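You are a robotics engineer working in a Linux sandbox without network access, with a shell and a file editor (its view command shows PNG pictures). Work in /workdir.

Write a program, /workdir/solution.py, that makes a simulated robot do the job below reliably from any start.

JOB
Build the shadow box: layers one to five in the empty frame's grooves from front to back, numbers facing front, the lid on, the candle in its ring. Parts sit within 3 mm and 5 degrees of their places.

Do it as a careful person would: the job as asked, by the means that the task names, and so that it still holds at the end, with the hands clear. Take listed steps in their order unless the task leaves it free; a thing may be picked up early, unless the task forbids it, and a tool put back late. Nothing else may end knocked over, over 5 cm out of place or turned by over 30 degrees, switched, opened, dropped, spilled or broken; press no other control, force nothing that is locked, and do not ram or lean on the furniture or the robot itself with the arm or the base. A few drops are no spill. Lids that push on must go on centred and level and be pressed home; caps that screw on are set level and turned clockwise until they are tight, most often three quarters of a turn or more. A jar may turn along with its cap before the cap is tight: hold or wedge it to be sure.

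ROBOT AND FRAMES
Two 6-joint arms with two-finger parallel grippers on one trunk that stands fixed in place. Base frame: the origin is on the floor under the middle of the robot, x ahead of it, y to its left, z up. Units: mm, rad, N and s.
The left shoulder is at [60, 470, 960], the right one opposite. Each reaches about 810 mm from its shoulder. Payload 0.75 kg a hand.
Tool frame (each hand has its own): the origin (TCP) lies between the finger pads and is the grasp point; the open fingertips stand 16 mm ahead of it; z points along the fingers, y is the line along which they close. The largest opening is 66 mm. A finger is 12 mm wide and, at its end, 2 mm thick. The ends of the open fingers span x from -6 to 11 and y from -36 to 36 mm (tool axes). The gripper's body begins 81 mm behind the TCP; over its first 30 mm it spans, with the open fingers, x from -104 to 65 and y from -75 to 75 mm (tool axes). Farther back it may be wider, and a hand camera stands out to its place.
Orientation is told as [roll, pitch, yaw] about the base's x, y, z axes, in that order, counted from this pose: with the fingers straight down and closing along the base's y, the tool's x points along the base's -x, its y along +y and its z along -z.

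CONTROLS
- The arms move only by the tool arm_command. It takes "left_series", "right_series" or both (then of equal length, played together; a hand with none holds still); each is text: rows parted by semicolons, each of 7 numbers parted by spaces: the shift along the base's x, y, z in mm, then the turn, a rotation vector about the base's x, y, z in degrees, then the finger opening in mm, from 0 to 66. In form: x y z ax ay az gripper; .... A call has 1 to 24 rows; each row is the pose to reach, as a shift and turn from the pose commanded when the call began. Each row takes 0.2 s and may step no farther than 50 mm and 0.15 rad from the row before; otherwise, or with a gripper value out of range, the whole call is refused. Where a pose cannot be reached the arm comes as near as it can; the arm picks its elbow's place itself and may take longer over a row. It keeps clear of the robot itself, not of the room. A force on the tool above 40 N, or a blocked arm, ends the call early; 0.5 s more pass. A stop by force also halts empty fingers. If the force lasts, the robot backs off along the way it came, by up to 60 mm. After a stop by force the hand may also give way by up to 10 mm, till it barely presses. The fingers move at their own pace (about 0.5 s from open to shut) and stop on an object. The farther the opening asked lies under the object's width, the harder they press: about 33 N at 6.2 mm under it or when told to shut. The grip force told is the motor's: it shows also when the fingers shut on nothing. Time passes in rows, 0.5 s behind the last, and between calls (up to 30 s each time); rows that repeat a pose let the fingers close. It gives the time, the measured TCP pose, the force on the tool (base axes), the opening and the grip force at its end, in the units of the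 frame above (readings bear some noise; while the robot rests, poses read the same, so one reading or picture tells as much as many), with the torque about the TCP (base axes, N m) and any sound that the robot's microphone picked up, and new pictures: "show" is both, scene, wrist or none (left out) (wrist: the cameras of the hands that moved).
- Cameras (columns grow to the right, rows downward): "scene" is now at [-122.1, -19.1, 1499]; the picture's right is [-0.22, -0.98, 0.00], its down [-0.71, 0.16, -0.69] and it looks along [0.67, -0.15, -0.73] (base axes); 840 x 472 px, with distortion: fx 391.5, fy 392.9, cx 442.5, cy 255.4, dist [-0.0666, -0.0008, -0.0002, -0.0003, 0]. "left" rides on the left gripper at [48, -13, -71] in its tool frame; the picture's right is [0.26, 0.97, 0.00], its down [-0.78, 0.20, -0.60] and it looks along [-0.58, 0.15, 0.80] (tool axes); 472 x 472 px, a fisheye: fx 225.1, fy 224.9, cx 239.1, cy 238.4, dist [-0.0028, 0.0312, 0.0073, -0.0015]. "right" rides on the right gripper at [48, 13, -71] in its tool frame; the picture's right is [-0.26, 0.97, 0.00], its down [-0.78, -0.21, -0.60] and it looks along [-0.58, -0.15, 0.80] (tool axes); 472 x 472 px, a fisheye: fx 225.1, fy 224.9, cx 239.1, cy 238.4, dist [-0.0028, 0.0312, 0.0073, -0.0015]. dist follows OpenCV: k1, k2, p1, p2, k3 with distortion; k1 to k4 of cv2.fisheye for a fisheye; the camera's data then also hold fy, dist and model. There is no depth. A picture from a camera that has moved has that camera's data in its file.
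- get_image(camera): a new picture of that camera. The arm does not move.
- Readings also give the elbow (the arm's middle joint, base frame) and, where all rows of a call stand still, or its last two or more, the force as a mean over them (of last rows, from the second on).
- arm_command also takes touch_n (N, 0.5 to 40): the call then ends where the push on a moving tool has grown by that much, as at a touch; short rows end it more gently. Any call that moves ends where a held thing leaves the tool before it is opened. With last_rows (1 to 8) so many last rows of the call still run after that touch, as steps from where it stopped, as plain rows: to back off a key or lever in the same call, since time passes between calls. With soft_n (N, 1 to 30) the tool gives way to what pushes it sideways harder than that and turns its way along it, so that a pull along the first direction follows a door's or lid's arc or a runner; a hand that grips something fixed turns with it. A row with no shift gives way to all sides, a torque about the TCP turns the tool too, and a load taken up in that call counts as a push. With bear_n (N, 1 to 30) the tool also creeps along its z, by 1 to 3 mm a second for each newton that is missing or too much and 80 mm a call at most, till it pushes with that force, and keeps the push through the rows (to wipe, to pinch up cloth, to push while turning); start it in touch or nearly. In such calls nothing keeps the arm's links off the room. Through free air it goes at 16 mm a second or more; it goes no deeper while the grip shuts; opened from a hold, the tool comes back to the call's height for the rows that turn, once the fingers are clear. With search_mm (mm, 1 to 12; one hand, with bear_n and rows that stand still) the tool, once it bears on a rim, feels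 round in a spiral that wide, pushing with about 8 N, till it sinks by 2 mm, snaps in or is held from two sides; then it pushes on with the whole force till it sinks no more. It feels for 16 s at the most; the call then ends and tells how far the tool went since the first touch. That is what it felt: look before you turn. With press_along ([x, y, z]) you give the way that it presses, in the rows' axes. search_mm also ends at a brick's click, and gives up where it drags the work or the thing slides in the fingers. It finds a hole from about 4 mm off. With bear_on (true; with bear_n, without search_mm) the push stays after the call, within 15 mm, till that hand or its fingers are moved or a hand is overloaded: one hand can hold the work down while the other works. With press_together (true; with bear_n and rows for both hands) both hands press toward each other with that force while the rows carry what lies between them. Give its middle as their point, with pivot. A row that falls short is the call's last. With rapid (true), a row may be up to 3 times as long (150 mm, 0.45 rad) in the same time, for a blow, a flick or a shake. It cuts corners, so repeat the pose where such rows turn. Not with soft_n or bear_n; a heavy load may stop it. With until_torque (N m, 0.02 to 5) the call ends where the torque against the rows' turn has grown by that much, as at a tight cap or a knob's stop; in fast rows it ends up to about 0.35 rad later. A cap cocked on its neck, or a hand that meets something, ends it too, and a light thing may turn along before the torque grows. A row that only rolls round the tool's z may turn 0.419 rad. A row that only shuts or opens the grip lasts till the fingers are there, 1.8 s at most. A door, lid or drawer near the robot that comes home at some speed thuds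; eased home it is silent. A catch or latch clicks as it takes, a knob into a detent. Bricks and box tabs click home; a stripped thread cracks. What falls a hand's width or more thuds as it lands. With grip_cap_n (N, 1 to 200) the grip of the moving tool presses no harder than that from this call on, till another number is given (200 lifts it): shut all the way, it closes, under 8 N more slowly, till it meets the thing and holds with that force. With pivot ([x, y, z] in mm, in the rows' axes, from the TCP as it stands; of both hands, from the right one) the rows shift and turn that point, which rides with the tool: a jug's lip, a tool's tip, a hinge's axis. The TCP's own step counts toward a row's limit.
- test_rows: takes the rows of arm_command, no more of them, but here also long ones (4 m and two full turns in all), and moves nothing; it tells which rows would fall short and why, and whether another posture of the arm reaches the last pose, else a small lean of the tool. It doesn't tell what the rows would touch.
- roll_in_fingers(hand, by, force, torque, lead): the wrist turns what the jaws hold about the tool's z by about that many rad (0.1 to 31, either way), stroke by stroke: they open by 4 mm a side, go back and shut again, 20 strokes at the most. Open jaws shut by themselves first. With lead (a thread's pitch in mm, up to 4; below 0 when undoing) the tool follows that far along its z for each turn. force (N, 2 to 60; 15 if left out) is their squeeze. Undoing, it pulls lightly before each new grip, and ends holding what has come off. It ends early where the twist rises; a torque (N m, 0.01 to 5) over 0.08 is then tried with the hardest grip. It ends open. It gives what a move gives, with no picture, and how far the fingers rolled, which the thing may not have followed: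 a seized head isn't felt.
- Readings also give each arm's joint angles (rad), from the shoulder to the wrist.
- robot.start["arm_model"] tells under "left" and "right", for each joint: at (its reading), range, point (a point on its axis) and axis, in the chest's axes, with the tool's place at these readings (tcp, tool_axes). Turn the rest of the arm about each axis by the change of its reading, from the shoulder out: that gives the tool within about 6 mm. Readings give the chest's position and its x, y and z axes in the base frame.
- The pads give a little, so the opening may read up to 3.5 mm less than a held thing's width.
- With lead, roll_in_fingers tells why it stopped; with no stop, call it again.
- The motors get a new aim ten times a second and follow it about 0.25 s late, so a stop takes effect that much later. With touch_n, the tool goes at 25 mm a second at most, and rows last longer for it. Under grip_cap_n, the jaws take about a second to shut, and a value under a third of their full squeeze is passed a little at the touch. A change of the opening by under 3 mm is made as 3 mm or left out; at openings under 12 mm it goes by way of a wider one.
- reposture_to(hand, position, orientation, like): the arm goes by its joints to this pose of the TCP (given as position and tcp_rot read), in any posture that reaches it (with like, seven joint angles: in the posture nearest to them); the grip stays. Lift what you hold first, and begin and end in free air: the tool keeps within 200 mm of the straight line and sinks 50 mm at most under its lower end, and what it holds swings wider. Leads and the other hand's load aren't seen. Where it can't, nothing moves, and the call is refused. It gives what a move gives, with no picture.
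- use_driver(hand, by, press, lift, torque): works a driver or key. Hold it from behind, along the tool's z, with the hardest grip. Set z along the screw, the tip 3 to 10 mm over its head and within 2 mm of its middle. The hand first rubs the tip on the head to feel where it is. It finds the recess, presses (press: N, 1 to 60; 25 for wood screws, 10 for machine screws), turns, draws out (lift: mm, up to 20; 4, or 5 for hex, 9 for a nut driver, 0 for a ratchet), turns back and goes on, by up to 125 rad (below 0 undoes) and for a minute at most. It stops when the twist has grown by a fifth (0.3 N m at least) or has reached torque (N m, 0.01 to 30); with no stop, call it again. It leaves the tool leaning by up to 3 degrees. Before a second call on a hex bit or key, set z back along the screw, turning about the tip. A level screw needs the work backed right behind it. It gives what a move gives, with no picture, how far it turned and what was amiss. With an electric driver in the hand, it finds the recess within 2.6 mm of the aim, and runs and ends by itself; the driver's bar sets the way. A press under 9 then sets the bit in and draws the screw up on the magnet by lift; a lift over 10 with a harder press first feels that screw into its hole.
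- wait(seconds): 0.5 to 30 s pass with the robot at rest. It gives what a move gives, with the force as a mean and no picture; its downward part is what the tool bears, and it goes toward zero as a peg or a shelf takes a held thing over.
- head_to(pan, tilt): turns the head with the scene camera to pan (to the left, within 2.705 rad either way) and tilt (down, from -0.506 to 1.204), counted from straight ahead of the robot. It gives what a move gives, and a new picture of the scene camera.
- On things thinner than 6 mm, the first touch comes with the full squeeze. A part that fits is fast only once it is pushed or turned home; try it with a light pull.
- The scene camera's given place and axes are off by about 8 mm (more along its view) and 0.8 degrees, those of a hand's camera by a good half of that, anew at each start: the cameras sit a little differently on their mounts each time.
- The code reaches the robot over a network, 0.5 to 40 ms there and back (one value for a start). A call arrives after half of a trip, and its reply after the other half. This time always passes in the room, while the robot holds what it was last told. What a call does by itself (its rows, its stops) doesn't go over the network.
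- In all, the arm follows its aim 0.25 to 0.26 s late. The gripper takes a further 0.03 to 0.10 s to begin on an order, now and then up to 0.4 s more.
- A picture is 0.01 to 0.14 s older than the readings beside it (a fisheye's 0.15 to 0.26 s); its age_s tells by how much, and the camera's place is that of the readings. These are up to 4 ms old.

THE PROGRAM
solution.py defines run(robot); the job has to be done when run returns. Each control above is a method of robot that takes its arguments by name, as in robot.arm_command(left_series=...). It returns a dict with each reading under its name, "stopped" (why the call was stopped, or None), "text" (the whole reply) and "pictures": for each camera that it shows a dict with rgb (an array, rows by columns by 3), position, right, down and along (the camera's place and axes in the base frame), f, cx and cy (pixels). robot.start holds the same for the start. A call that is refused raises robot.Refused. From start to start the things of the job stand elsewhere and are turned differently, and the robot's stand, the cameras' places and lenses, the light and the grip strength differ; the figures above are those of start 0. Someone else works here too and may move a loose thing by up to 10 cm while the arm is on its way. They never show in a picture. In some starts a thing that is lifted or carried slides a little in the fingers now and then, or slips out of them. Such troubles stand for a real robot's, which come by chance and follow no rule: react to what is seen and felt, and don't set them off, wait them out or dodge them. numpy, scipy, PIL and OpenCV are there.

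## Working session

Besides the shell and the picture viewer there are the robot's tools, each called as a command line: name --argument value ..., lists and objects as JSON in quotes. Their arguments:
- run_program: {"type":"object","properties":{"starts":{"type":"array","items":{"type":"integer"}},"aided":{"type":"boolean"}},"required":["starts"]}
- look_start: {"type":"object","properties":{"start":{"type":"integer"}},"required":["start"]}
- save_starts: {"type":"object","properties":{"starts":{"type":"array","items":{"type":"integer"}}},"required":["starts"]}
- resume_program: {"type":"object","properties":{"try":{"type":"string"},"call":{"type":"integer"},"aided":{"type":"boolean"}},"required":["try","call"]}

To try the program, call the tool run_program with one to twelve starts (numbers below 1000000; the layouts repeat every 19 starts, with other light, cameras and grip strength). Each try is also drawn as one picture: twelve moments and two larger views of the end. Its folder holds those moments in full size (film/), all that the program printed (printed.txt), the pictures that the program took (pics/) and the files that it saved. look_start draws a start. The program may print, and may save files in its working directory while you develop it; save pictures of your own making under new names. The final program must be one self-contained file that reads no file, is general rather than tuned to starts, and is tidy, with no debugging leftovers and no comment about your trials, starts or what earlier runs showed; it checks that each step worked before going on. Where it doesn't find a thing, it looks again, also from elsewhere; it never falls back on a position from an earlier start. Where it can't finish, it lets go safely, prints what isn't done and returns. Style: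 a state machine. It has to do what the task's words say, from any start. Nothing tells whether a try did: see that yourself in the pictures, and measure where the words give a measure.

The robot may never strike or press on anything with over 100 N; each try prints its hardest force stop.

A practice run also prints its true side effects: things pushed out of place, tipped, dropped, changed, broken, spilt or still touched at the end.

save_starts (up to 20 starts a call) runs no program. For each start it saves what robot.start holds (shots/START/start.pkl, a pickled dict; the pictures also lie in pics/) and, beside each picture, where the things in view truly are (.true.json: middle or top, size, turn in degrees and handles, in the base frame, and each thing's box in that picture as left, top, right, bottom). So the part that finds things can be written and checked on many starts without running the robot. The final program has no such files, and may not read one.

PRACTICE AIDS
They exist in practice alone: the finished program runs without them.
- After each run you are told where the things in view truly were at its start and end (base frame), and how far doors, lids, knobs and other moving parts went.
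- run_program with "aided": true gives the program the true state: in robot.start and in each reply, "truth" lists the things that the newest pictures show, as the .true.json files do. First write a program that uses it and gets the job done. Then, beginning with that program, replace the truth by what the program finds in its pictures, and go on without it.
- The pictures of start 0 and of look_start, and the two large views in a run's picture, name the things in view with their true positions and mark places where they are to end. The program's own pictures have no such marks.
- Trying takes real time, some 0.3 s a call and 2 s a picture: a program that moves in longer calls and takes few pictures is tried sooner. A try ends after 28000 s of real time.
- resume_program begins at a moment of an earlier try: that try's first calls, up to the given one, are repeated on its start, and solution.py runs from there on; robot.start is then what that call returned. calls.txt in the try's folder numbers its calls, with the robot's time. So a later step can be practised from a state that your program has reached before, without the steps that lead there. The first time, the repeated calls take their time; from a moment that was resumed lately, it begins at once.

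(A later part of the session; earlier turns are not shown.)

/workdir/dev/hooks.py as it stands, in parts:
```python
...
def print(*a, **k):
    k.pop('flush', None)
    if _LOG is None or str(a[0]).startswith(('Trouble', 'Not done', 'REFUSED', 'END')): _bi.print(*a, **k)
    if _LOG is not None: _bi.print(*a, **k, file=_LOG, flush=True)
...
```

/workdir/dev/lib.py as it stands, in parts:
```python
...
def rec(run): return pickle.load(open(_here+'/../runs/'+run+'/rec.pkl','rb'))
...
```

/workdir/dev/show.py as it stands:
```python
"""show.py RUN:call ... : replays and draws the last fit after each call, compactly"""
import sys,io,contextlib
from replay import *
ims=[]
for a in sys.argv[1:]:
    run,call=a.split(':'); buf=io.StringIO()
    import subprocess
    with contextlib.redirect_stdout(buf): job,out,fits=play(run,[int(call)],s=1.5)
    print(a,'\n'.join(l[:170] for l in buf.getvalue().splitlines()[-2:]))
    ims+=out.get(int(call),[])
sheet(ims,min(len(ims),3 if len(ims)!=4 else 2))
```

run_program --starts '[101,102,103,105,107,108]' --aided true

```text
start 101: the program ran to its end; ended at 412 s after 148 calls; force stops 0; side effects: none; picture: runs/022_start101/film.png
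truly, at the start (base frame, mm): empty shadow frame middle [336.0, -134.0, 802.0], turned -89.0 degrees; green scene layer middle [344.0, 51.0, 813.0], turned -89.0 degrees; red scene layer middle [404.0, 52.0, 813.0], turned -89.0 degrees; teal scene layer middle [283.0, 50.0, 813.0], turned -89.0 degrees; purple scene layer middle [373.0, 52.0, 813.0], turned -89.0 degrees; blue scene layer middle [308.0, 51.0, 813.0], turned -89.0 degrees; shadow frame lid middle [307.0, -311.0, 775.0], turned -89.0 degrees; battery candle middle [406.0, -293.0, 793.0], turned -179.0 degrees; slotted layer holder middle [341.0, 51.0, 760.0], turned -89.0 degrees; glued sample scene middle [390.0, -485.0, 825.0], turned -89.0 degrees; teal project mat middle [344.0, -174.0, 744.0], turned -89.0 degrees; rubber stamp middle [540.0, -340.0, 753.0], turned -84.0 degrees; card scrap middle [530.0, 100.0, 741.0], turned -170.0 degrees; rubber stamp middle [600.0, -270.0, 753.0], turned -90.0 degrees; card blank middle [570.0, -100.0, 741.0], turned -86.0 degrees; envelope middle [560.0, -490.0, 741.0], turned -88.0 degrees
truly, at the end (base frame, mm): empty shadow frame middle [336.0, -134.0, 802.0], turned -89.0 degrees; green scene layer middle [343.0, 51.0, 813.0], turned -89.0 degrees; red scene layer middle [403.0, 52.0, 813.0], turned -89.0 degrees; teal scene layer middle [284.0, 50.0, 813.0], turned -89.0 degrees; purple scene layer middle [373.0, 51.0, 813.0], turned -89.0 degrees; blue scene layer middle [332.0, -133.0, 817.0], turned -89.0 degrees; shadow frame lid middle [307.0, -311.0, 775.0], turned -89.0 degrees; battery candle middle [370.0, -132.0, 805.0], turned 103.0 degrees; glued sample scene middle [390.0, -485.0, 825.0], turned -89.0 degrees; envelope middle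 [560.0, -490.0, 741.0], turned -88.0 degrees; card blank middle [560.0, 420.0, 741.0], turned -88.0 degrees; rubber stamp middle [540.0, -340.0, 753.0], turned -84.0 degrees; card scrap middle [570.0, 590.0, 741.0], turned -80.0 degrees
DROP candle 51 [([404.0, -294.0, 793.0], 0)]
DROP 5 58 [([307.0, 52.0, 813.0], 4)]
END 149 calls

start 102: the program ran to its end; ended at 416 s after 151 calls; force stops 0; side effects: none; picture: runs/022_start102/film.png
truly, at the start (base frame, mm): empty shadow frame middle [388.0, -111.0, 802.0], turned -90.0 degrees; green scene layer middle [398.0, 74.0, 813.0], turned -90.0 degrees; red scene layer middle [458.0, 75.0, 813.0], turned -90.0 degrees; teal scene layer middle [338.0, 74.0, 813.0], turned -90.0 degrees; purple scene layer middle [428.0, 75.0, 813.0], turned -90.0 degrees; blue scene layer middle [363.0, 74.0, 813.0], turned -90.0 degrees; shadow frame lid middle [356.0, -288.0, 775.0], turned -90.0 degrees; battery candle middle [456.0, -270.0, 793.0], turned -180.0 degrees; slotted layer holder middle [395.0, 74.0, 760.0], turned -90.0 degrees; teal project mat middle [396.0, -151.0, 744.0], turned -90.0 degrees; card scrap middle [580.0, 100.0, 741.0], turned -170.0 degrees; glued sample scene middle [437.0, -462.0, 825.0], turned -90.0 degrees; card blank middle [620.0, -100.0, 741.0], turned -86.0 degrees; card blank middle [610.0, 260.0, 741.0], turned -91.0 degrees; ink cube middle [690.0, 120.0, 755.0], turned -100.0 degrees
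truly, at the end (base frame, mm): empty shadow frame middle [388.0, -111.0, 802.0], turned -90.0 degrees; green scene layer middle [398.0, 74.0, 813.0], turned -90.0 degrees; red scene layer middle [458.0, 74.0, 813.0], turned -90.0 degrees; teal scene layer middle [338.0, 74.0, 813.0], turned -90.0 degrees; purple scene layer middle [428.0, 74.0, 813.0], turned -90.0 degrees; blue scene layer middle [385.0, -110.0, 817.0], turned -90.0 degrees; shadow frame lid middle [356.0, -288.0, 775.0], turned -90.0 degrees; battery candle middle [422.0, -111.0, 805.0], turned -111.0 degrees; glued sample scene middle [437.0, -462.0, 825.0], turned -90.0 degrees
truly, parts that move: dies drawer slides from 0 (shut) to 304 (open) mm: 0 at the start, 0 to 0 on the way, 0 at the end
DROP candle 54 [([455.0, -273.0, 793.0], 0)]
DROP 5 44 [([361.0, 75.0, 813.0], 5)]
END 152 calls

start 103: the program ran to its end; ended at 257 s after 87 calls; force stops 0; side effects: none; picture: runs/022_start103/film.png
truly, at the start (base frame, mm): empty shadow frame middle [293.0, 65.0, 802.0], turned -89.0 degrees; green scene layer middle [302.0, 250.0, 813.0], turned -89.0 degrees; red scene layer middle [362.0, 251.0, 813.0], turned -89.0 degrees; teal scene layer middle [241.0, 250.0, 813.0], turned -89.0 degrees; purple scene layer middle [331.0, 251.0, 813.0], turned -89.0 degrees; blue scene layer middle [266.0, 250.0, 813.0], turned -89.0 degrees; shadow frame lid middle [262.0, -112.0, 775.0], turned -89.0 degrees; battery candle middle [362.0, -94.0, 793.0], turned -179.0 degrees; teal project mat middle [301.0, 25.0, 744.0], turned -89.0 degrees; slotted layer holder middle [299.0, 250.0, 760.0], turned -89.0 degrees; glued sample scene middle [344.0, -286.0, 825.0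], turned -89.0 degrees; card scrap middle [480.0, 250.0, 741.0], turned -170.0 degrees; rubber stamp middle [490.0, -190.0, 753.0], turned -84.0 degrees; card blank middle [520.0, 50.0, 741.0], turned -86.0 degrees; rubber stamp middle [550.0, -120.0, 753.0], turned -90.0 degrees; card blank middle [510.0, 410.0, 741.0], turned -91.0 degrees
truly, at the end (base frame, mm): empty shadow frame middle [293.0, 65.0, 802.0], turned -89.0 degrees; green scene layer middle [302.0, 250.0, 813.0], turned -89.0 degrees; red scene layer middle [415.0, 251.0, 759.0], turned -90.0 degrees; teal scene layer middle [241.0, 250.0, 813.0], turned -89.0 degrees; purple scene layer middle [331.0, 251.0, 813.0], turned -89.0 degrees; blue scene layer middle [266.0, 250.0, 813.0], turned -89.0 degrees; shadow frame lid middle [262.0, -112.0, 775.0], turned -89.0 degrees; battery candle middle [360.0, -93.0, 793.0], turned -179.0 degrees; glued sample scene middle [344.0, -286.0, 825.0], turned -89.0 degrees; slotted layer holder middle [299.0, 250.0, 760.0], turned -89.0 degrees; powdered card middle [520.0, -520.0, 741.0], turned -92.0 degrees; card blank middle [510.0, 570.0, 741.0], turned -88.0 degrees; card blank middle [510.0, 410.0, 741.0], turned -91.0 degrees; envelope middle [510.0, -340.0, 741.0], turned -88.0 degrees; card base middle [520.0, -690.0, 741.0], turned -87.0 degrees; card scrap middle [480.0, 250.0, 741.0], turned -170.0 degrees
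DROP candle 41 [([360.0, -93.0, 793.0], 0)]
DROP 2 54 [([415.0, 251.0, 759.0], 107)]
Trouble with layer 2: it does not stand in the holder
Trouble with layer 2: it does not stand in the holder
Trouble with layer 2: it does not stand in the holder
Trouble with layer 2: it does not stand in the holder
Trouble with layer 2: it does not stand in the holder
Trouble with layer 2: it does not stand in the holder
Trouble with layer 2: no grip reaches both places
Trouble with layer 2: no grip reaches both places
Trouble with layer 2: no grip reaches both places
Not done: layer 2, the candle
END 88 calls

start 105: the program ran to its end; ended at 371 s after 134 calls; force stops 0; side effects: none; picture: runs/022_start105/film.png
truly, at the start (base frame, mm): empty shadow frame middle [341.0, -56.0, 802.0], turned -89.0 degrees; green scene layer middle [349.0, 129.0, 813.0], turned -89.0 degrees; red scene layer middle [409.0, 130.0, 813.0], turned -89.0 degrees; teal scene layer middle [289.0, 128.0, 813.0], turned -89.0 degrees; purple scene layer middle [379.0, 129.0, 813.0], turned -89.0 degrees; blue scene layer middle [314.0, 128.0, 813.0], turned -89.0 degrees; shadow frame lid middle [311.0, -234.0, 775.0], turned -89.0 degrees; battery candle middle [411.0, -215.0, 793.0], turned -179.0 degrees; teal project mat middle [349.0, -96.0, 744.0], turned -89.0 degrees; slotted layer holder middle [346.0, 129.0, 760.0], turned -89.0 degrees; glued sample scene middle [394.0, -408.0, 825.0], turned -89.0 degrees; rubber stamp middle [540.0, -290.0, 753.0], turned -84.0 degrees; card blank middle [570.0, -50.0, 741.0], turned -86.0 degrees; rubber stamp middle [600.0, -220.0, 753.0], turned -90.0 degrees; card scrap middle [530.0, 150.0, 741.0], turned -170.0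 degrees
truly, at the end (base frame, mm): empty shadow frame middle [341.0, -56.0, 802.0], turned -89.0 degrees; green scene layer middle [349.0, 129.0, 813.0], turned -89.0 degrees; red scene layer middle [409.0, 130.0, 813.0], turned -89.0 degrees; teal scene layer middle [289.0, 128.0, 813.0], turned -89.0 degrees; purple scene layer middle [327.0, -56.0, 817.0], turned -89.0 degrees; blue scene layer middle [313.0, 128.0, 813.0], turned -89.0 degrees; shadow frame lid middle [311.0, -234.0, 775.0], turned -89.0 degrees; battery candle middle [375.0, -56.0, 805.0], turned -151.0 degrees; glued sample scene middle [394.0, -408.0, 825.0], turned -89.0 degrees; card blank middle [560.0, 470.0, 741.0], turned -88.0 degrees; envelope middle [560.0, -440.0, 741.0], turned -88.0 degrees
DROP candle 51 [([411.0, -216.0, 793.0], 0)]
DROP 4 47 [([380.0, 129.0, 813.0], 4)]
END 135 calls

start 107: the program ran to its end; ended at 436 s after 159 calls; force stops 0; side effects: none; picture: runs/022_start107/film.png
truly, at the start (base frame, mm): empty shadow frame middle [290.0, -35.0, 802.0], turned -89.0 degrees; green scene layer middle [298.0, 150.0, 813.0], turned -89.0 degrees; red scene layer middle [358.0, 151.0, 813.0], turned -89.0 degrees; teal scene layer middle [238.0, 149.0, 813.0], turned -89.0 degrees; purple scene layer middle [328.0, 150.0, 813.0], turned -89.0 degrees; blue scene layer middle [262.0, 149.0, 813.0], turned -89.0 degrees; shadow frame lid middle [260.0, -213.0, 775.0], turned -89.0 degrees; battery candle middle [360.0, -194.0, 793.0], turned -179.0 degrees; slotted layer holder middle [295.0, 150.0, 760.0], turned -89.0 degrees; card scrap middle [480.0, 200.0, 741.0], turned -170.0 degrees; teal project mat middle [298.0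, -75.0, 744.0], turned -89.0 degrees; ink cube middle [590.0, 220.0, 755.0], turned -100.0 degrees; glued sample scene middle [344.0, -386.0, 825.0], turned -89.0 degrees; rubber stamp middle [490.0, -240.0, 753.0], turned -84.0 degrees; card blank middle [510.0, 360.0, 741.0], turned -91.0 degrees; rubber stamp middle [550.0, -170.0, 753.0], turned -90.0 degrees
truly, at the end (base frame, mm): empty shadow frame middle [290.0, -35.0, 802.0], turned -89.0 degrees; green scene layer middle [246.0, -36.0, 817.0], turned -89.0 degrees; red scene layer middle [358.0, 151.0, 813.0], turned -89.0 degrees; teal scene layer middle [238.0, 149.0, 813.0], turned -89.0 degrees; purple scene layer middle [329.0, 150.0, 813.0], turned -89.0 degrees; blue scene layer middle [262.0, 149.0, 813.0], turned -89.0 degrees; shadow frame lid middle [260.0, -213.0, 775.0], turned -89.0 degrees; battery candle middle [324.0, -35.0, 805.0], turned 101.0 degrees; glued sample scene middle [344.0, -386.0, 825.0], turned -89.0 degrees; card blank middle [510.0, 520.0, 741.0], turned -88.0 degrees; card blank middle [510.0, 360.0, 741.0], turned -91.0 degrees; powdered card middle [520.0, -570.0, 741.0], turned -92.0 degrees; envelope middle [510.0, -390.0, 741.0], turned -88.0 degrees; slotted layer holder middle [295.0, 150.0, 760.0], turned -89.0 degrees; card scrap middle [520.0, 690.0, 741.0], turned -80.0 degrees
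DROP candle 58 [([359.0, -195.0, 793.0], 0)]
DROP 1 48 [([317.0, 151.0, 818.0], 23)]
Trouble with layer 1: the fingers shut on nothing
END 160 calls

start 108: the program ran to its end; ended at 370 s after 108 calls; force stops 0; side effects: none; picture: runs/022_start108/film.png
truly, at the start (base frame, mm): empty shadow frame middle [385.0, -94.0, 802.0], turned -89.0 degrees; green scene layer middle [392.0, 91.0, 813.0], turned -89.0 degrees; red scene layer middle [452.0, 92.0, 813.0], turned -89.0 degrees; teal scene layer middle [332.0, 90.0, 813.0], turned -89.0 degrees; purple scene layer middle [422.0, 91.0, 813.0], turned -89.0 degrees; blue scene layer middle [357.0, 90.0, 813.0], turned -89.0 degrees; shadow frame lid middle [355.0, -272.0, 775.0], turned -89.0 degrees; battery candle middle [455.0, -253.0, 793.0], turned -179.0 degrees; slotted layer holder middle [389.0, 91.0, 760.0], turned -89.0 degrees; card scrap middle [580.0, 150.0, 741.0], turned -170.0 degrees; teal project mat middle [393.0, -134.0, 744.0], turned -89.0 degrees; glued sample scene middle [439.0, -445.0, 825.0], turned -89.0 degrees; card blank middle [610.0, 310.0, 741.0], turned -91.0 degrees; card blank middle [620.0, -50.0, 741.0], turned -86.0 degrees; ink cube middle [690.0, 170.0, 755.0], turned -100.0 degrees
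truly, at the end (base frame, mm): empty shadow frame middle [385.0, -94.0, 802.0], turned -89.0 degrees; green scene layer middle [392.0, 91.0, 813.0], turned -89.0 degrees; red scene layer middle [507.0, 93.0, 758.0], turned -91.0 degrees; teal scene layer middle [332.0, 90.0, 813.0], turned -89.0 degrees; purple scene layer middle [422.0, 91.0, 813.0], turned -89.0 degrees; blue scene layer middle [357.0, 90.0, 813.0], turned -89.0 degrees; shadow frame lid middle [355.0, -272.0, 775.0], turned -89.0 degrees; battery candle middle [509.0, -275.0, 764.0], turned -111.0 degrees; glued sample scene middle [439.0, -445.0, 825.0], turned -89.0 degrees
truly, parts that move: dies drawer slides from 0 (shut) to 304 (open) mm: 0 at the start, 0 to 0 on the way, 0 at the end
DROP candle 53 [([509.0, -275.0, 764.0], 90)]
DROP 2 48 [([507.0, 93.0, 758.0], 108)]
Trouble with layer 2: it does not stand in the holder
Trouble with layer 2: it does not stand in the holder
Trouble with layer 2: it does not stand in the holder
Trouble with layer 2: it does not stand in the holder
Trouble with layer 2: it does not stand in the holder
Trouble with layer 2: it does not stand in the holder
Trouble with layer 2: it does not stand in the holder
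Trouble with layer 2: it does not stand in the holder
Trouble with layer 2: it does not stand in the holder
Not done: layer 2, the candle
END 109 calls
```

```bash
cd /workdir/dev; grep -A70 "inspect_holder 1" ../runs/022_start107/log.txt | grep -v settle | tail -n +1 | cut -c1-150 | sed -n '/find_layer/,$p' | head -48; grep -h "find_layer\|find candle" ../runs/022_start10{1,2,3,5,8}/log.txt
```

```text
   find_layer 1 True [313.  170.1 819.6] lean 22 0.79
[46 24s] choose 1
   plan left tilt -15 release 9
[46 25s] reach 1
   reg mat 0.97 frame 0.85 holder 0.83 cam [-1.2  0.5  0.7 -1.6 -2.8 -0.9]
   [50] tool-grip [-2.9  1.5 72.9] [-1.1 -1.8  2.1]
[50 26s] grasp 1
   reg mat 0.96 frame 0.95 holder 0.67 cam [ 0.3 -0.1  0.1 -1.   0.9  0. ]
   [53] tool-grip [-1.2  0.8 26.1] [-0.5  0.3 -0.6]
   reg mat 0.90 frame 0.73 holder 0.71 cam [ 0.2  0.  -0.  -0.6  0.6  1.9]
   [56] tool-grip [ 0.7 -1.8 -2.7] [-0.4  0.3 -0.3]
   grip left 0.0 -> 0.0
   grip left 15 -> 15.0
Trouble with layer 1: the fingers shut on nothing
[58 29s] back_off 1
   grip left 66.0 -> 66.0
[63 29s] begin 1
[63 29s] survey 1
   reg mat 0.96 sample 0.95 frame 0.85 lid 1.00 holder 0.76 candle 0.98 cam [ -0.2   0.4  -0.3 -12.6  -3.9 -27.1]
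[64 31s] inspect_holder 1
   reg mat 0.93 frame 0.79 holder 0.75 cam [-0.2  0.7 -0.5  2.1  1.  -2.2]
   find_layer 1 True [286.5 169.8 813.5] lean 4 0.83
[68 33s] choose 1
   plan left tilt 5 release 9
[68 33s] reach 1
   reg mat 0.85 frame 0.90 holder 0.81 cam [-0.   0.   0.2  0.2 -3.7 -0.1]
   [71] tool-grip [-5.4  5.5 62. ] [1.1 2.  1.2]
[71 35s] grasp 1
   reg mat 0.93 frame 0.95 holder 0.79 cam [ 0.2 -0.2 -0.2 -0.1  1.2  0.3]
   [74] tool-grip [-0.1 -0.5 29.7] [-0.   0.  -0.2]
   reg mat 0.95 frame 0.85 holder 0.76 cam [-0.1  0.1  0.1 -0.4 -0.3  0. ]
   [76] tool-grip [ 0.4  0.3 -0.9] [ 0.1  0.2 -0. ]
   grip left 0.0 -> 0.3
[77 37s] lift 1
[78 37s] carry 1
[79 37s] post_watcher 1
   reg mat 0.73 frame 0.85 lid 0.98 holder 0.76 candle 0.99 cam [-0.5  0.1  0.3 -1.6  1.6  0.2]
   [84] watch q [92, 83, 96] n [428, 239, 275] feet [  1.4   4.  142.2] rot [ 1.  -0.5  0.2] hold [-0.4 -0.2 -2.2] [0.3 0.1 0.2]
        TRUE-mine [0.4 0.5 0.3] yaw 0 tilt 1
[84 40s] align 1
   [88] watch q [92, 84, 94] n [427, 219, 378] feet [ -6.8   0.4 113.5] rot [0.2 3.7 0.1] hold [-1.2 -0.2 -0.7] [0.3 3.8 0.1]
        TRUE-mine [0.4 0.4 0.1] yaw 0 tilt 4
   [93] watch q [91, 83, 88] n [362, 231, 292] feet [-3.7 -0.  95.5] rot [0.2 2.2 0.1] hold [-1.5 -0.1 -0.3] [ 0.1  5.9 -0.1]
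        TRUE-mine [-0.3 -0.2  0. ] yaw 0 tilt 2
   [99] watch q [90, 83, 91] n [362, 241, 294] feet [ 0.2 -0.3 98.5] rot [-0.1 -0.2 -0.1] hold [-1.5 -0.1 -0. ] [ 0.1  5.8 -0. ]
        TRUE-mine [ 0.2 -0.3  0. ] yaw 0 tilt 0
[99 44s] insert 1
   [106] watch q [91, 88, 90] n [408, 218, 202] feet [ 0.7 -0.2 59.5] rot [-0.2  0.2 -0.2] hold [-1.9 -0.  -0.5] [ 0.2  5.9 -0.1]
   find candle True [ 394.1 -290.8  793. ] -102
   find candle True [ 393.  -293.3  793. ] -103
   find_layer 5 True [299.5  53.5 813.4] lean 4 0.79
   find candle True [ 465.7 -279.5  793. ] -103
   find candle False False False
   find candle False False False
   find candle False False False
   find candle False False False
   find candle False False False
   find candle False False False
   find candle False False False
   find candle False False False
   find candle True [ 464.2 -281.1  793. ] 110
   find_layer 5 True [370.9  67.3 813.4] lean 4 0.97
   find candle True [371.2 -97.8 793. ] -87
   find candle True [369.3 -95.5 793. ] -83
   find_layer 2 False [372.7 249.3 813.6] lean 3 0.48
   find_layer 2 False [372.7 249.3 813.6] lean 3 0.45
   find_layer 2 False [372.7 249.3 813.6] lean 3 0.23
   find_layer 2 False [372.7 249.3 813.6] lean 3 0.35
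   find_layer 2 False [372.7 249.3 813.6] lean 3 0.32
   find_layer 2 False [372.7 249.3 813.6] lean 3 0.08
   find_layer 2 True [342.1 255.  820.8] lean 25 0.62
   find candle True [ 412.9 -219.4  793. ] -95
   find candle True [ 413.8 -220.6  793. ] -97
   find_layer 4 True [386.2 125.9 813.4] lean 4 0.91
   find candle True [ 413.5 -220.7  793. ] 156
   find candle True [ 466.2 -248.4  793. ] -101
   find candle True [ 521.6 -270.2  764. ] 69
   find_layer 2 False [463.4  99.9 813.6] lean 3 0.25
   find candle True [ 521.7 -270.7  764. ] 68
   find_layer 2 False [463.4  99.9 813.6] lean 3 0.23
   find candle True [ 521.9 -270.8  764. ] 68
   find_layer 2 False [463.4  99.9 813.6] lean 3 0.26
   find candle True [ 522.1 -269.8  764. ] 70
   find_layer 2 False [463.4  99.9 813.6] lean 3 0.43
   find candle True [ 521.6 -270.   764. ] 70
   find_layer 2 False [463.4  99.9 813.6] lean 3 0.26
   find candle True [ 521.4 -269.9  764. ] 70
   find_layer 2 False [463.4  99.9 813.6] lean 3 0.33
   find candle True [ 521.2 -271.2  764. ] 68
   find_layer 2 False [463.4  99.9 813.6] lean 3 0.24
   find candle True [ 521.3 -271.   764. ] 69
   find_layer 2 False [463.4  99.9 813.6] lean 3 0.22
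   find candle True [ 521.3 -270.8  764. ] 69
   find_layer 2 False [463.4  99.9 813.6] lean 3 0.13
```

```bash
cd /workdir/dev && export OMP_NUM_THREADS=1; python - <<'E'
from lib import *
R=rec('022_start107')
for i in range(44,60):
    n,k,r=R[i]; t=[t for t in r.get('truth') or [] if 'green' in t['name']]
    print(i,n,k.get('camera'),t and (t[0]['centre'],t[0]['tilt']))
E
python show.py 022_start107:46 022_start107:50 022_start107:53 022_start107:56 | cut -c1-150
```

```text
44 arm_command None ([317.0, 151.0, 818.0], 23)
45 arm_command None ([317.0, 151.0, 818.0], 23)
46 get_image left ([317.0, 151.0, 818.0], 23)
47 arm_command None ([317.0, 151.0, 818.0], 23)
48 arm_command None ([317.0, 151.0, 818.0], 23)
49 arm_command None ([317.0, 151.0, 818.0], 23)
50 get_image left ([317.0, 151.0, 818.0], 23)
51 arm_command None ([317.0, 151.0, 818.0], 23)
52 arm_command None ([317.0, 151.0, 818.0], 23)
53 get_image left ([317.0, 151.0, 818.0], 23)
54 arm_command None ([317.0, 151.0, 818.0], 23)
55 arm_command None ([291.0, 150.0, 813.0], 5)
56 get_image left ([291.0, 150.0, 813.0], 5)
57 arm_command None ([291.0, 150.0, 813.0], 5)
58 arm_command None ([291.0, 150.0, 813.0], 5)
59 arm_command None ([291.0, 150.0, 813.0], 5)
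022_start107:46    plan left tilt -15 release 9
[46 4s] reach 1
022_start107:50    [50] tool-grip [-2.9  1.5 72.9] [-1.1 -1.8  2.1]
[50 5s] grasp 1
022_start107:53    reg mat 0.96 frame 0.95 holder 0.67 cam [ 0.3 -0.1  0.1 -1.   0.9  0. ]
   [53] tool-grip [-1.2  0.8 26.1] [-0.5  0.3 -0.6]
022_start107:56    reg mat 0.90 frame 0.73 holder 0.71 cam [ 0.2  0.  -0.  -0.6  0.6  1.9]
   [56] tool-grip [ 0.7 -1.8 -2.7] [-0.4  0.3 -0.3]
```

View /workdir/v/a.png

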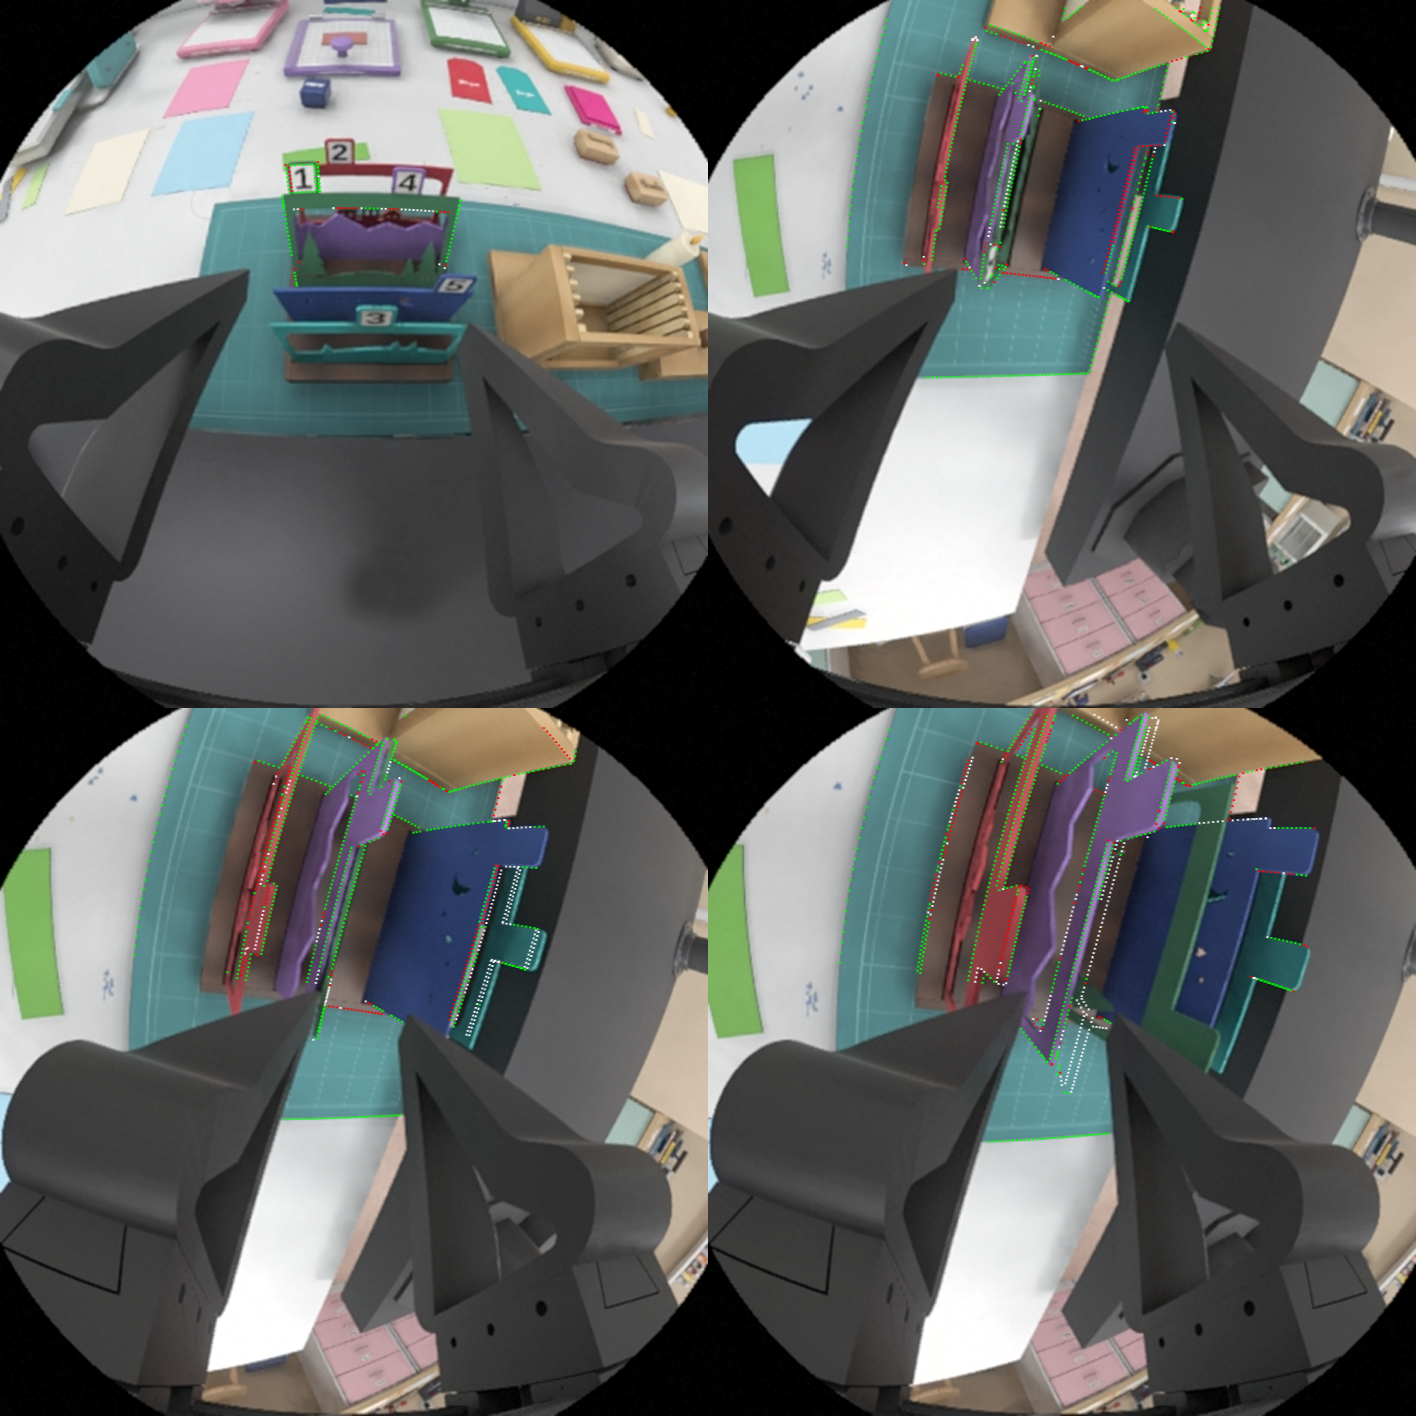

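```bash
cd /workdir && wc -l src/*.py && cat build.sh && ls dev
```

```text
  165 src/10_geometry.py
   94 src/20_shapes.py
  401 src/30_vision.py
  206 src/40_arm.py
  184 src/50_bench.py
  250 src/60_plan.py
  408 src/70_job.py
 1708 total
#!/bin/bash
cd /workdir
if [ "$1" = dev ]; then cat src/*.py dev/hooks.py $2 dev/rec.py > solution.py; else cat src/*.py > solution.py; fi
python -m py_compile solution.py && rm -rf __pycache__
Ms.pkl
Ms2.pkl
ba.py
base.py
cmds.py
data.py
dry.py
ed.py
ex1.py
ex2.py
ex3.py
ex4.py
ex5.py
ex6.py
fit0.py
geo.py
hooks.py
lib.py
moves.py
rec.py
replay.py
show.py
sumup.py
t1.py
t10.py
t11.py
t12.py
t13.py
t14.py
t15.py
t16.py
t17.py
t18.py
t19.py
t2.py
t20.py
t21.py
t22.py
t23.py
t24.py
t25.py
t26.py
t27.py
t28.py
t29.py
t3.py
t30.py
t31.py
t32.py
t33.py
t34.py
t35.py
t36.py
t4.py
t40.py
t41.py
t42.py
t5.py
t6.py
t7.py
t8.py
t9.py
x1.py
x_cont.py
x_drop.py
```

```bash
cd /workdir && cat src/10_geometry.py src/20_shapes.py
```

```text
"""Builds the shadow box: five layers into the frame, the lid on, the candle into its ring.

The head camera finds the things.  Every grasp and every fit is then steered by a hand
camera, by laying 3-D models of the parts onto the edges in its picture.
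Units are mm and rad; poses are 4 x 4 matrices in the base frame.
"""
from contextlib import suppress
from dataclasses import dataclass, replace
from functools import cached_property

import cv2
import numpy as np
from numpy.linalg import inv as inverse
from scipy.linalg import eigvalsh
from scipy.optimize import linear_sum_assignment
from scipy.spatial import ConvexHull
from scipy.spatial.transform import Rotation

DEG = np.pi / 180
UP = np.array([0.0, 0.0, 1.0])
HANDS = ("left", "right")
SIDE = {"left": 1.0, "right": -1.0}


# ---------------------------------------------------------------- geometry

def pose(position=(0, 0, 0), turn=(0, 0, 0)):
    """A pose from a position and a rotation vector or matrix."""
    turn = np.asarray(turn, float)
    result = np.eye(4)
    result[:3, :3] = turn if turn.ndim == 2 else cv2.Rodrigues(turn)[0]
    result[:3, 3] = position
    return result


def apply(m, points):
    return np.asarray(points, float) @ m[:3, :3].T + m[:3, 3]


def turn_of(m):
    return Rotation.from_matrix(m[:3, :3]).as_rotvec()


def yaw_of(m):
    return np.arctan2(m[1, 0], m[0, 0])


def lean_of(m):
    return np.arccos(np.clip(m[2, 2], -1, 1))


def lifted(m, height):
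    return pose(height * UP) @ m


def blend(start, end, share):
    turn = pose(turn=share * turn_of(end @ inverse(start))) @ start
    return pose(start[:3, 3] + share * (end[:3, 3] - start[:3, 3]), turn[:3, :3])


def wrap(angle):
    return (angle + np.pi) % (2 * np.pi) - np.pi


def unit(vectors):
    return vectors / (np.linalg.norm(vectors, axis=-1, keepdims=True) + 1e-12)


class Solid:
    """A convex piece of one colour.  Its edges are looked for in pictures if it is traced."""

    def __init__(self, corners, colour, traced=True):
        hull = ConvexHull(np.asarray(corners, float))
        self.corners, self.colour, self.traced = hull.points, colour, traced
        self.planes = hull.equations[np.unique(hull.equations.round(5) + 0.0, axis=0, return_index=True)[1]]
        self.edges = []
        normals = hull.equations[:, :3]
        for face, neighbours in enumerate(hull.neighbors):
            for opposite, other in enumerate(neighbours):
                if face < other and normals[face] @ normals[other] < 0.9999:
                    ends = hull.points[np.delete(hull.simplices[face], opposite)]
                    self.edges.append([ends[0], ends[1], normals[face], normals[other]])


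def box(xs, ys, zs, colour, traced=True):
    return Solid([(x, y, z) for x in xs for y in ys for z in zs], colour, traced)


def column(centre, rings, colour, traced=True):
    """An upright round piece, given as (radius, height) pairs."""
    angles = np.arange(24) * np.pi / 12
    return Solid([(centre[0] + r * np.cos(a), centre[1] + r * np.sin(a), z) for r, z in rings for a in angles],
                 colour, traced)


class Shape:
    """Some solids that move as one."""

    def __init__(self, solids):
        counts = [len(s.planes) for s in solids]
        self.solids = solids
        self.planes = np.vstack([s.planes for s in solids])
        self.first = np.cumsum([0] + counts[:-1])
        self.owner = np.repeat(np.arange(len(solids)), counts)
        self.colours = np.array([s.colour for s in solids], float)
        self.edges = np.array([e for s in solids if s.traced for e in s.edges]).reshape(-1, 4, 3)
        self.wires = np.vstack([np.linspace(e[0], e[1], 2 + int(np.linalg.norm(e[1] - e[0]) / 5))
                                for s in solids for e in s.edges])
        self.wires = self.wires[np.unique((self.wires / 2).round(), axis=0, return_index=True)[1]]
        corners = np.vstack([s.corners for s in solids])
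        self.low, self.high = corners.min(0), corners.max(0)

    def cast(self, origin, rays, shrink=0.0):
        """Distance, colour and normal of what each ray meets first."""
        slope = rays @ self.planes[:, :3].T
        slope[np.abs(slope) < 1e-9] = 1e-9
        along = -(self.planes[:, :3] @ origin + self.planes[:, 3] + shrink) / slope
        entries = np.where(slope < 0, along, -np.inf)
        enter = np.maximum.reduceat(entries, self.first, axis=1)
        leave = np.minimum.reduceat(np.where(slope > 0, along, np.inf), self.first, axis=1)
        distance = np.where((enter < leave) & (enter > 0), enter, np.inf)
        solid = distance.argmin(1)
        face = np.where(self.owner == solid[:, None], entries, -np.inf).argmax(1)
        return distance.min(1), self.colours[solid], self.planes[face, :3]

    def may_meet(self, origin, rays):
        rays = np.where(np.abs(rays) < 1e-9, 1e-9, rays)
        a, b = (self.low - origin) / rays, (self.high - origin) / rays
        leave = np.maximum(a, b).min(1)
        return (np.minimum(a, b).max(1) <= leave) & (leave > 0)

    def gap(self, points, enough):
        """About how near the nearest point comes to the shape, or enough if none comes nearer than that."""
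        points = points[np.all((points > self.low - enough) & (points < self.high + enough), axis=1)]
        heights = points @ self.planes[:, :3].T + self.planes[:, 3]
        return np.maximum.reduceat(heights, self.first, axis=1).min(initial=enough)


class Body:
    def __init__(self, shape, place):
        self.shape, self.pose = shape, place

    @property
    def middle(self):
        return apply(self.pose, (self.shape.low + self.shape.high) / 2)

    @property
    def radius(self):
        return np.linalg.norm(self.shape.high - self.shape.low) / 2


def clearance(bodies, others, enough=20.0):
    for body in bodies:
        for other in others:
            if np.linalg.norm(body.middle - other.middle) < body.radius + other.radius + enough:
                between = inverse(other.pose) @ body.pose
                enough = min(enough, other.shape.gap(apply(between, body.shape.wires), max(enough, 0.0)),
                             body.shape.gap(apply(inverse(between), other.shape.wires), max(enough, 0.0)))
    return enough


def merged(bodies):
    """One shape of several bodies, in the axes of the first."""
    return Shape([Solid(apply(inverse(bodies[0].pose) @ body.pose, solid.corners), solid.colour, solid.traced)
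                  for body in bodies for solid in body.shape.solids])

# ---------------------------------------------------------------- the things

MAT_TOP = 749.0
WOOD, RIB, GROOVE, PAPER = (160, 127, 84), (205, 178, 125), (108, 88, 58), (215, 205, 170)
WALNUT, KNOB, BRASS, WAX = (68, 52, 45), (98, 70, 60), (175, 135, 45), (205, 198, 168)
FLAME, TEAL, WHITE, BLACK = (205, 150, 60), (60, 112, 111), (215, 215, 215), (2, 2, 2)
LAYER_COLOURS = {1: (42, 85, 58), 2: (125, 36, 44), 3: (42, 135, 132), 4: (98, 76, 138), 5: (31, 49, 100)}
GREY, ANY_LAYER = (55, 55, 58), (60, 60, 90)
SCENERY_HEIGHTS = {1: 30, 2: 40, 3: 45, 4: 60, 5: 85}

# The frame's axes: x to the right as seen from the front, y from its front face to the back, z up from the mat.
BASE, FLOOR, RIM = 10.3, 12.0, 106.0
LID_SEAT = pose([0, 33, 99])
CANDLE_SEAT = pose([0, 92, FLOOR])
SLOT_FLOOR, SLOT_DEPTH, SLOT_PLACES = 8.0, 13.0, (-60, -30, 0, 30, 60)


def groove(number):
    return pose([0, 4 + 10 * number, FLOOR])


def tab_place(number):
    return 22.0 * (number - 3)


def both_sides(xs, ys, zs, colour):
    return [box([side * x for x in xs], ys, zs, colour) for side in (1, -1)]


def frame_solids():
    solids = [box((-70, 70), (0, 115), (0, BASE), WOOD), box((-54, 54), (63, 65.9), (21, 96), PAPER)]
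    solids += both_sides((60, 70), (0, 66), (0, RIM), WOOD) + both_sides((54, 60), (6, 60), (0, 99), GROOVE)
    for ys in ((0, 6), (60, 66)):
        solids += [box((-61, 61), ys, zs, WOOD) for zs in ((0, 21.2), (95.4, RIM))]
        solids += both_sides((53.5, 61), ys, (0, 100), WOOD)
    for rib in range(6):
        solids += both_sides((54, 60), (max(6, 7.6 + 10 * rib - 2 * (rib == 0)), min(60, 10.4 + 10 * rib)),
                             (RIM - 0.3, RIM), RIB)
    angles = np.arange(17) * np.pi / 8
    for pair in zip(angles, angles[1:]):
        corners = [(r * np.cos(a), r * np.sin(a), z) for r in (16.7, 22) for a in pair for z in (-6.7, 9.3)]
        solids.append(Solid(apply(CANDLE_SEAT, corners), BRASS))
    return solids


def lid_solids(y=0.0, z=0.0):
    return [box((-74, 74), (y - 37, y + 37), (z, z + 33.5), WOOD), column((0, y), [(9.5, z + 30), (9.5, z + 53)], KNOB)]


def layer_shape(number):
    """A layer stands on its origin, with x to the right as seen from its numbered side."""
    x, colour = tab_place(number), LAYER_COLOURS[number]
    return Shape([box((-59, 59), (-1, 1), (0, 10), colour), box((-59, 59), (-1, 1), (78, 90), colour),
                  *both_sides((54, 59), (-1, 1), (0, 90), colour),
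                  box((-58, 58), (-0.99, 0.99), (5, SCENERY_HEIGHTS[number]), colour, traced=False),
                  box((x - 10, x + 10), (-1, 1), (89, 113), colour), box((x - 8, x + 8), (-1.1, 0), (91, 111), WHITE)])


FRAME = Shape(frame_solids())
LID = Shape(lid_solids())
SAMPLE = Shape([box((-70, 70), (0, 66), (0, RIM), WOOD), box((-70, 70), (0, 115), (0, BASE), WOOD)] + lid_solids(33, 99))
CANDLE = Shape([column((0, 0), [(15, 0), (15, 68.5)], WAX), column((0, 0), [(2, 68), (3.5, 76), (0.5, 88)], FLAME)])
HOLDER = Shape([box((-66, 66), (-75, 75), (0, 21), WALNUT)])
FULL_HOLDER = Shape(HOLDER.solids + [box((-59, 59), (y - 3, y + 3), (20, 98), ANY_LAYER) for y in SLOT_PLACES])
LAYERS = {number: layer_shape(number) for number in LAYER_COLOURS}
MAT = Shape([box((-390, 390), (-117.5, 117.5), (-9, 0), TEAL)])
PLATFORM = Shape([box((-400, 186), (-620, 620), (800, 835), GREY, traced=False)])


def finger_shape(side, whole):
    """One finger, with y counted from its pad.  Only the edges of its tip are looked for."""
    tip = [(x, y, 16) for x in (-2.05, 7.86) for y in (0.07, 1.5)]
    tip += [(14.9, 2.2, -8), (-10.2, 2.2, -8), (12.7, 11.9, -8), (-10.2, 11.9, -8)]
    pieces = [tip]
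    if whole:
        pieces = [[(x, y, 17) for x in (-3, 9) for y in (0, 2)]
                  + [(x, y, -16) for x in (-14, 18.5) for y in (2.5, 17)],
                  [(x, y, z) for x, z in ((18, -15), (25, -22), (28, -32), (24, -75), (-28, -75), (-26, -40), (-14, -15))
                   for y in (2.5, 18 if z > -20 else 30)]]
    shape = Shape([Solid([(x, side * y, z) for x, y, z in piece], BLACK, not whole) for piece in pieces])
    shape.edges = shape.edges[shape.edges[:, :2, 2].max(1, initial=0) > 0]
    return shape


FINGERS = {side: finger_shape(side, True) for side in (1, -1)}
FINGER_TIPS = {side: finger_shape(side, False) for side in (1, -1)}
HAND = Shape([box((-104, 66), (-75, 75), (-135, -81), BLACK, False), box((28, 70), (-35, 35), (-81, -64), BLACK, False),
              box((-45, 45), (-50, 50), (-245, -135), BLACK, False)])
FOREARM_SHAPE = Shape([box((-40, 300), (-45, 45), (-45, 45), BLACK, False)])


def gripper(tool, width):
    return [Body(HAND, tool)] + [Body(FINGERS[side], tool @ pose([0, side * width / 2, 0])) for side in (1, -1)]
```

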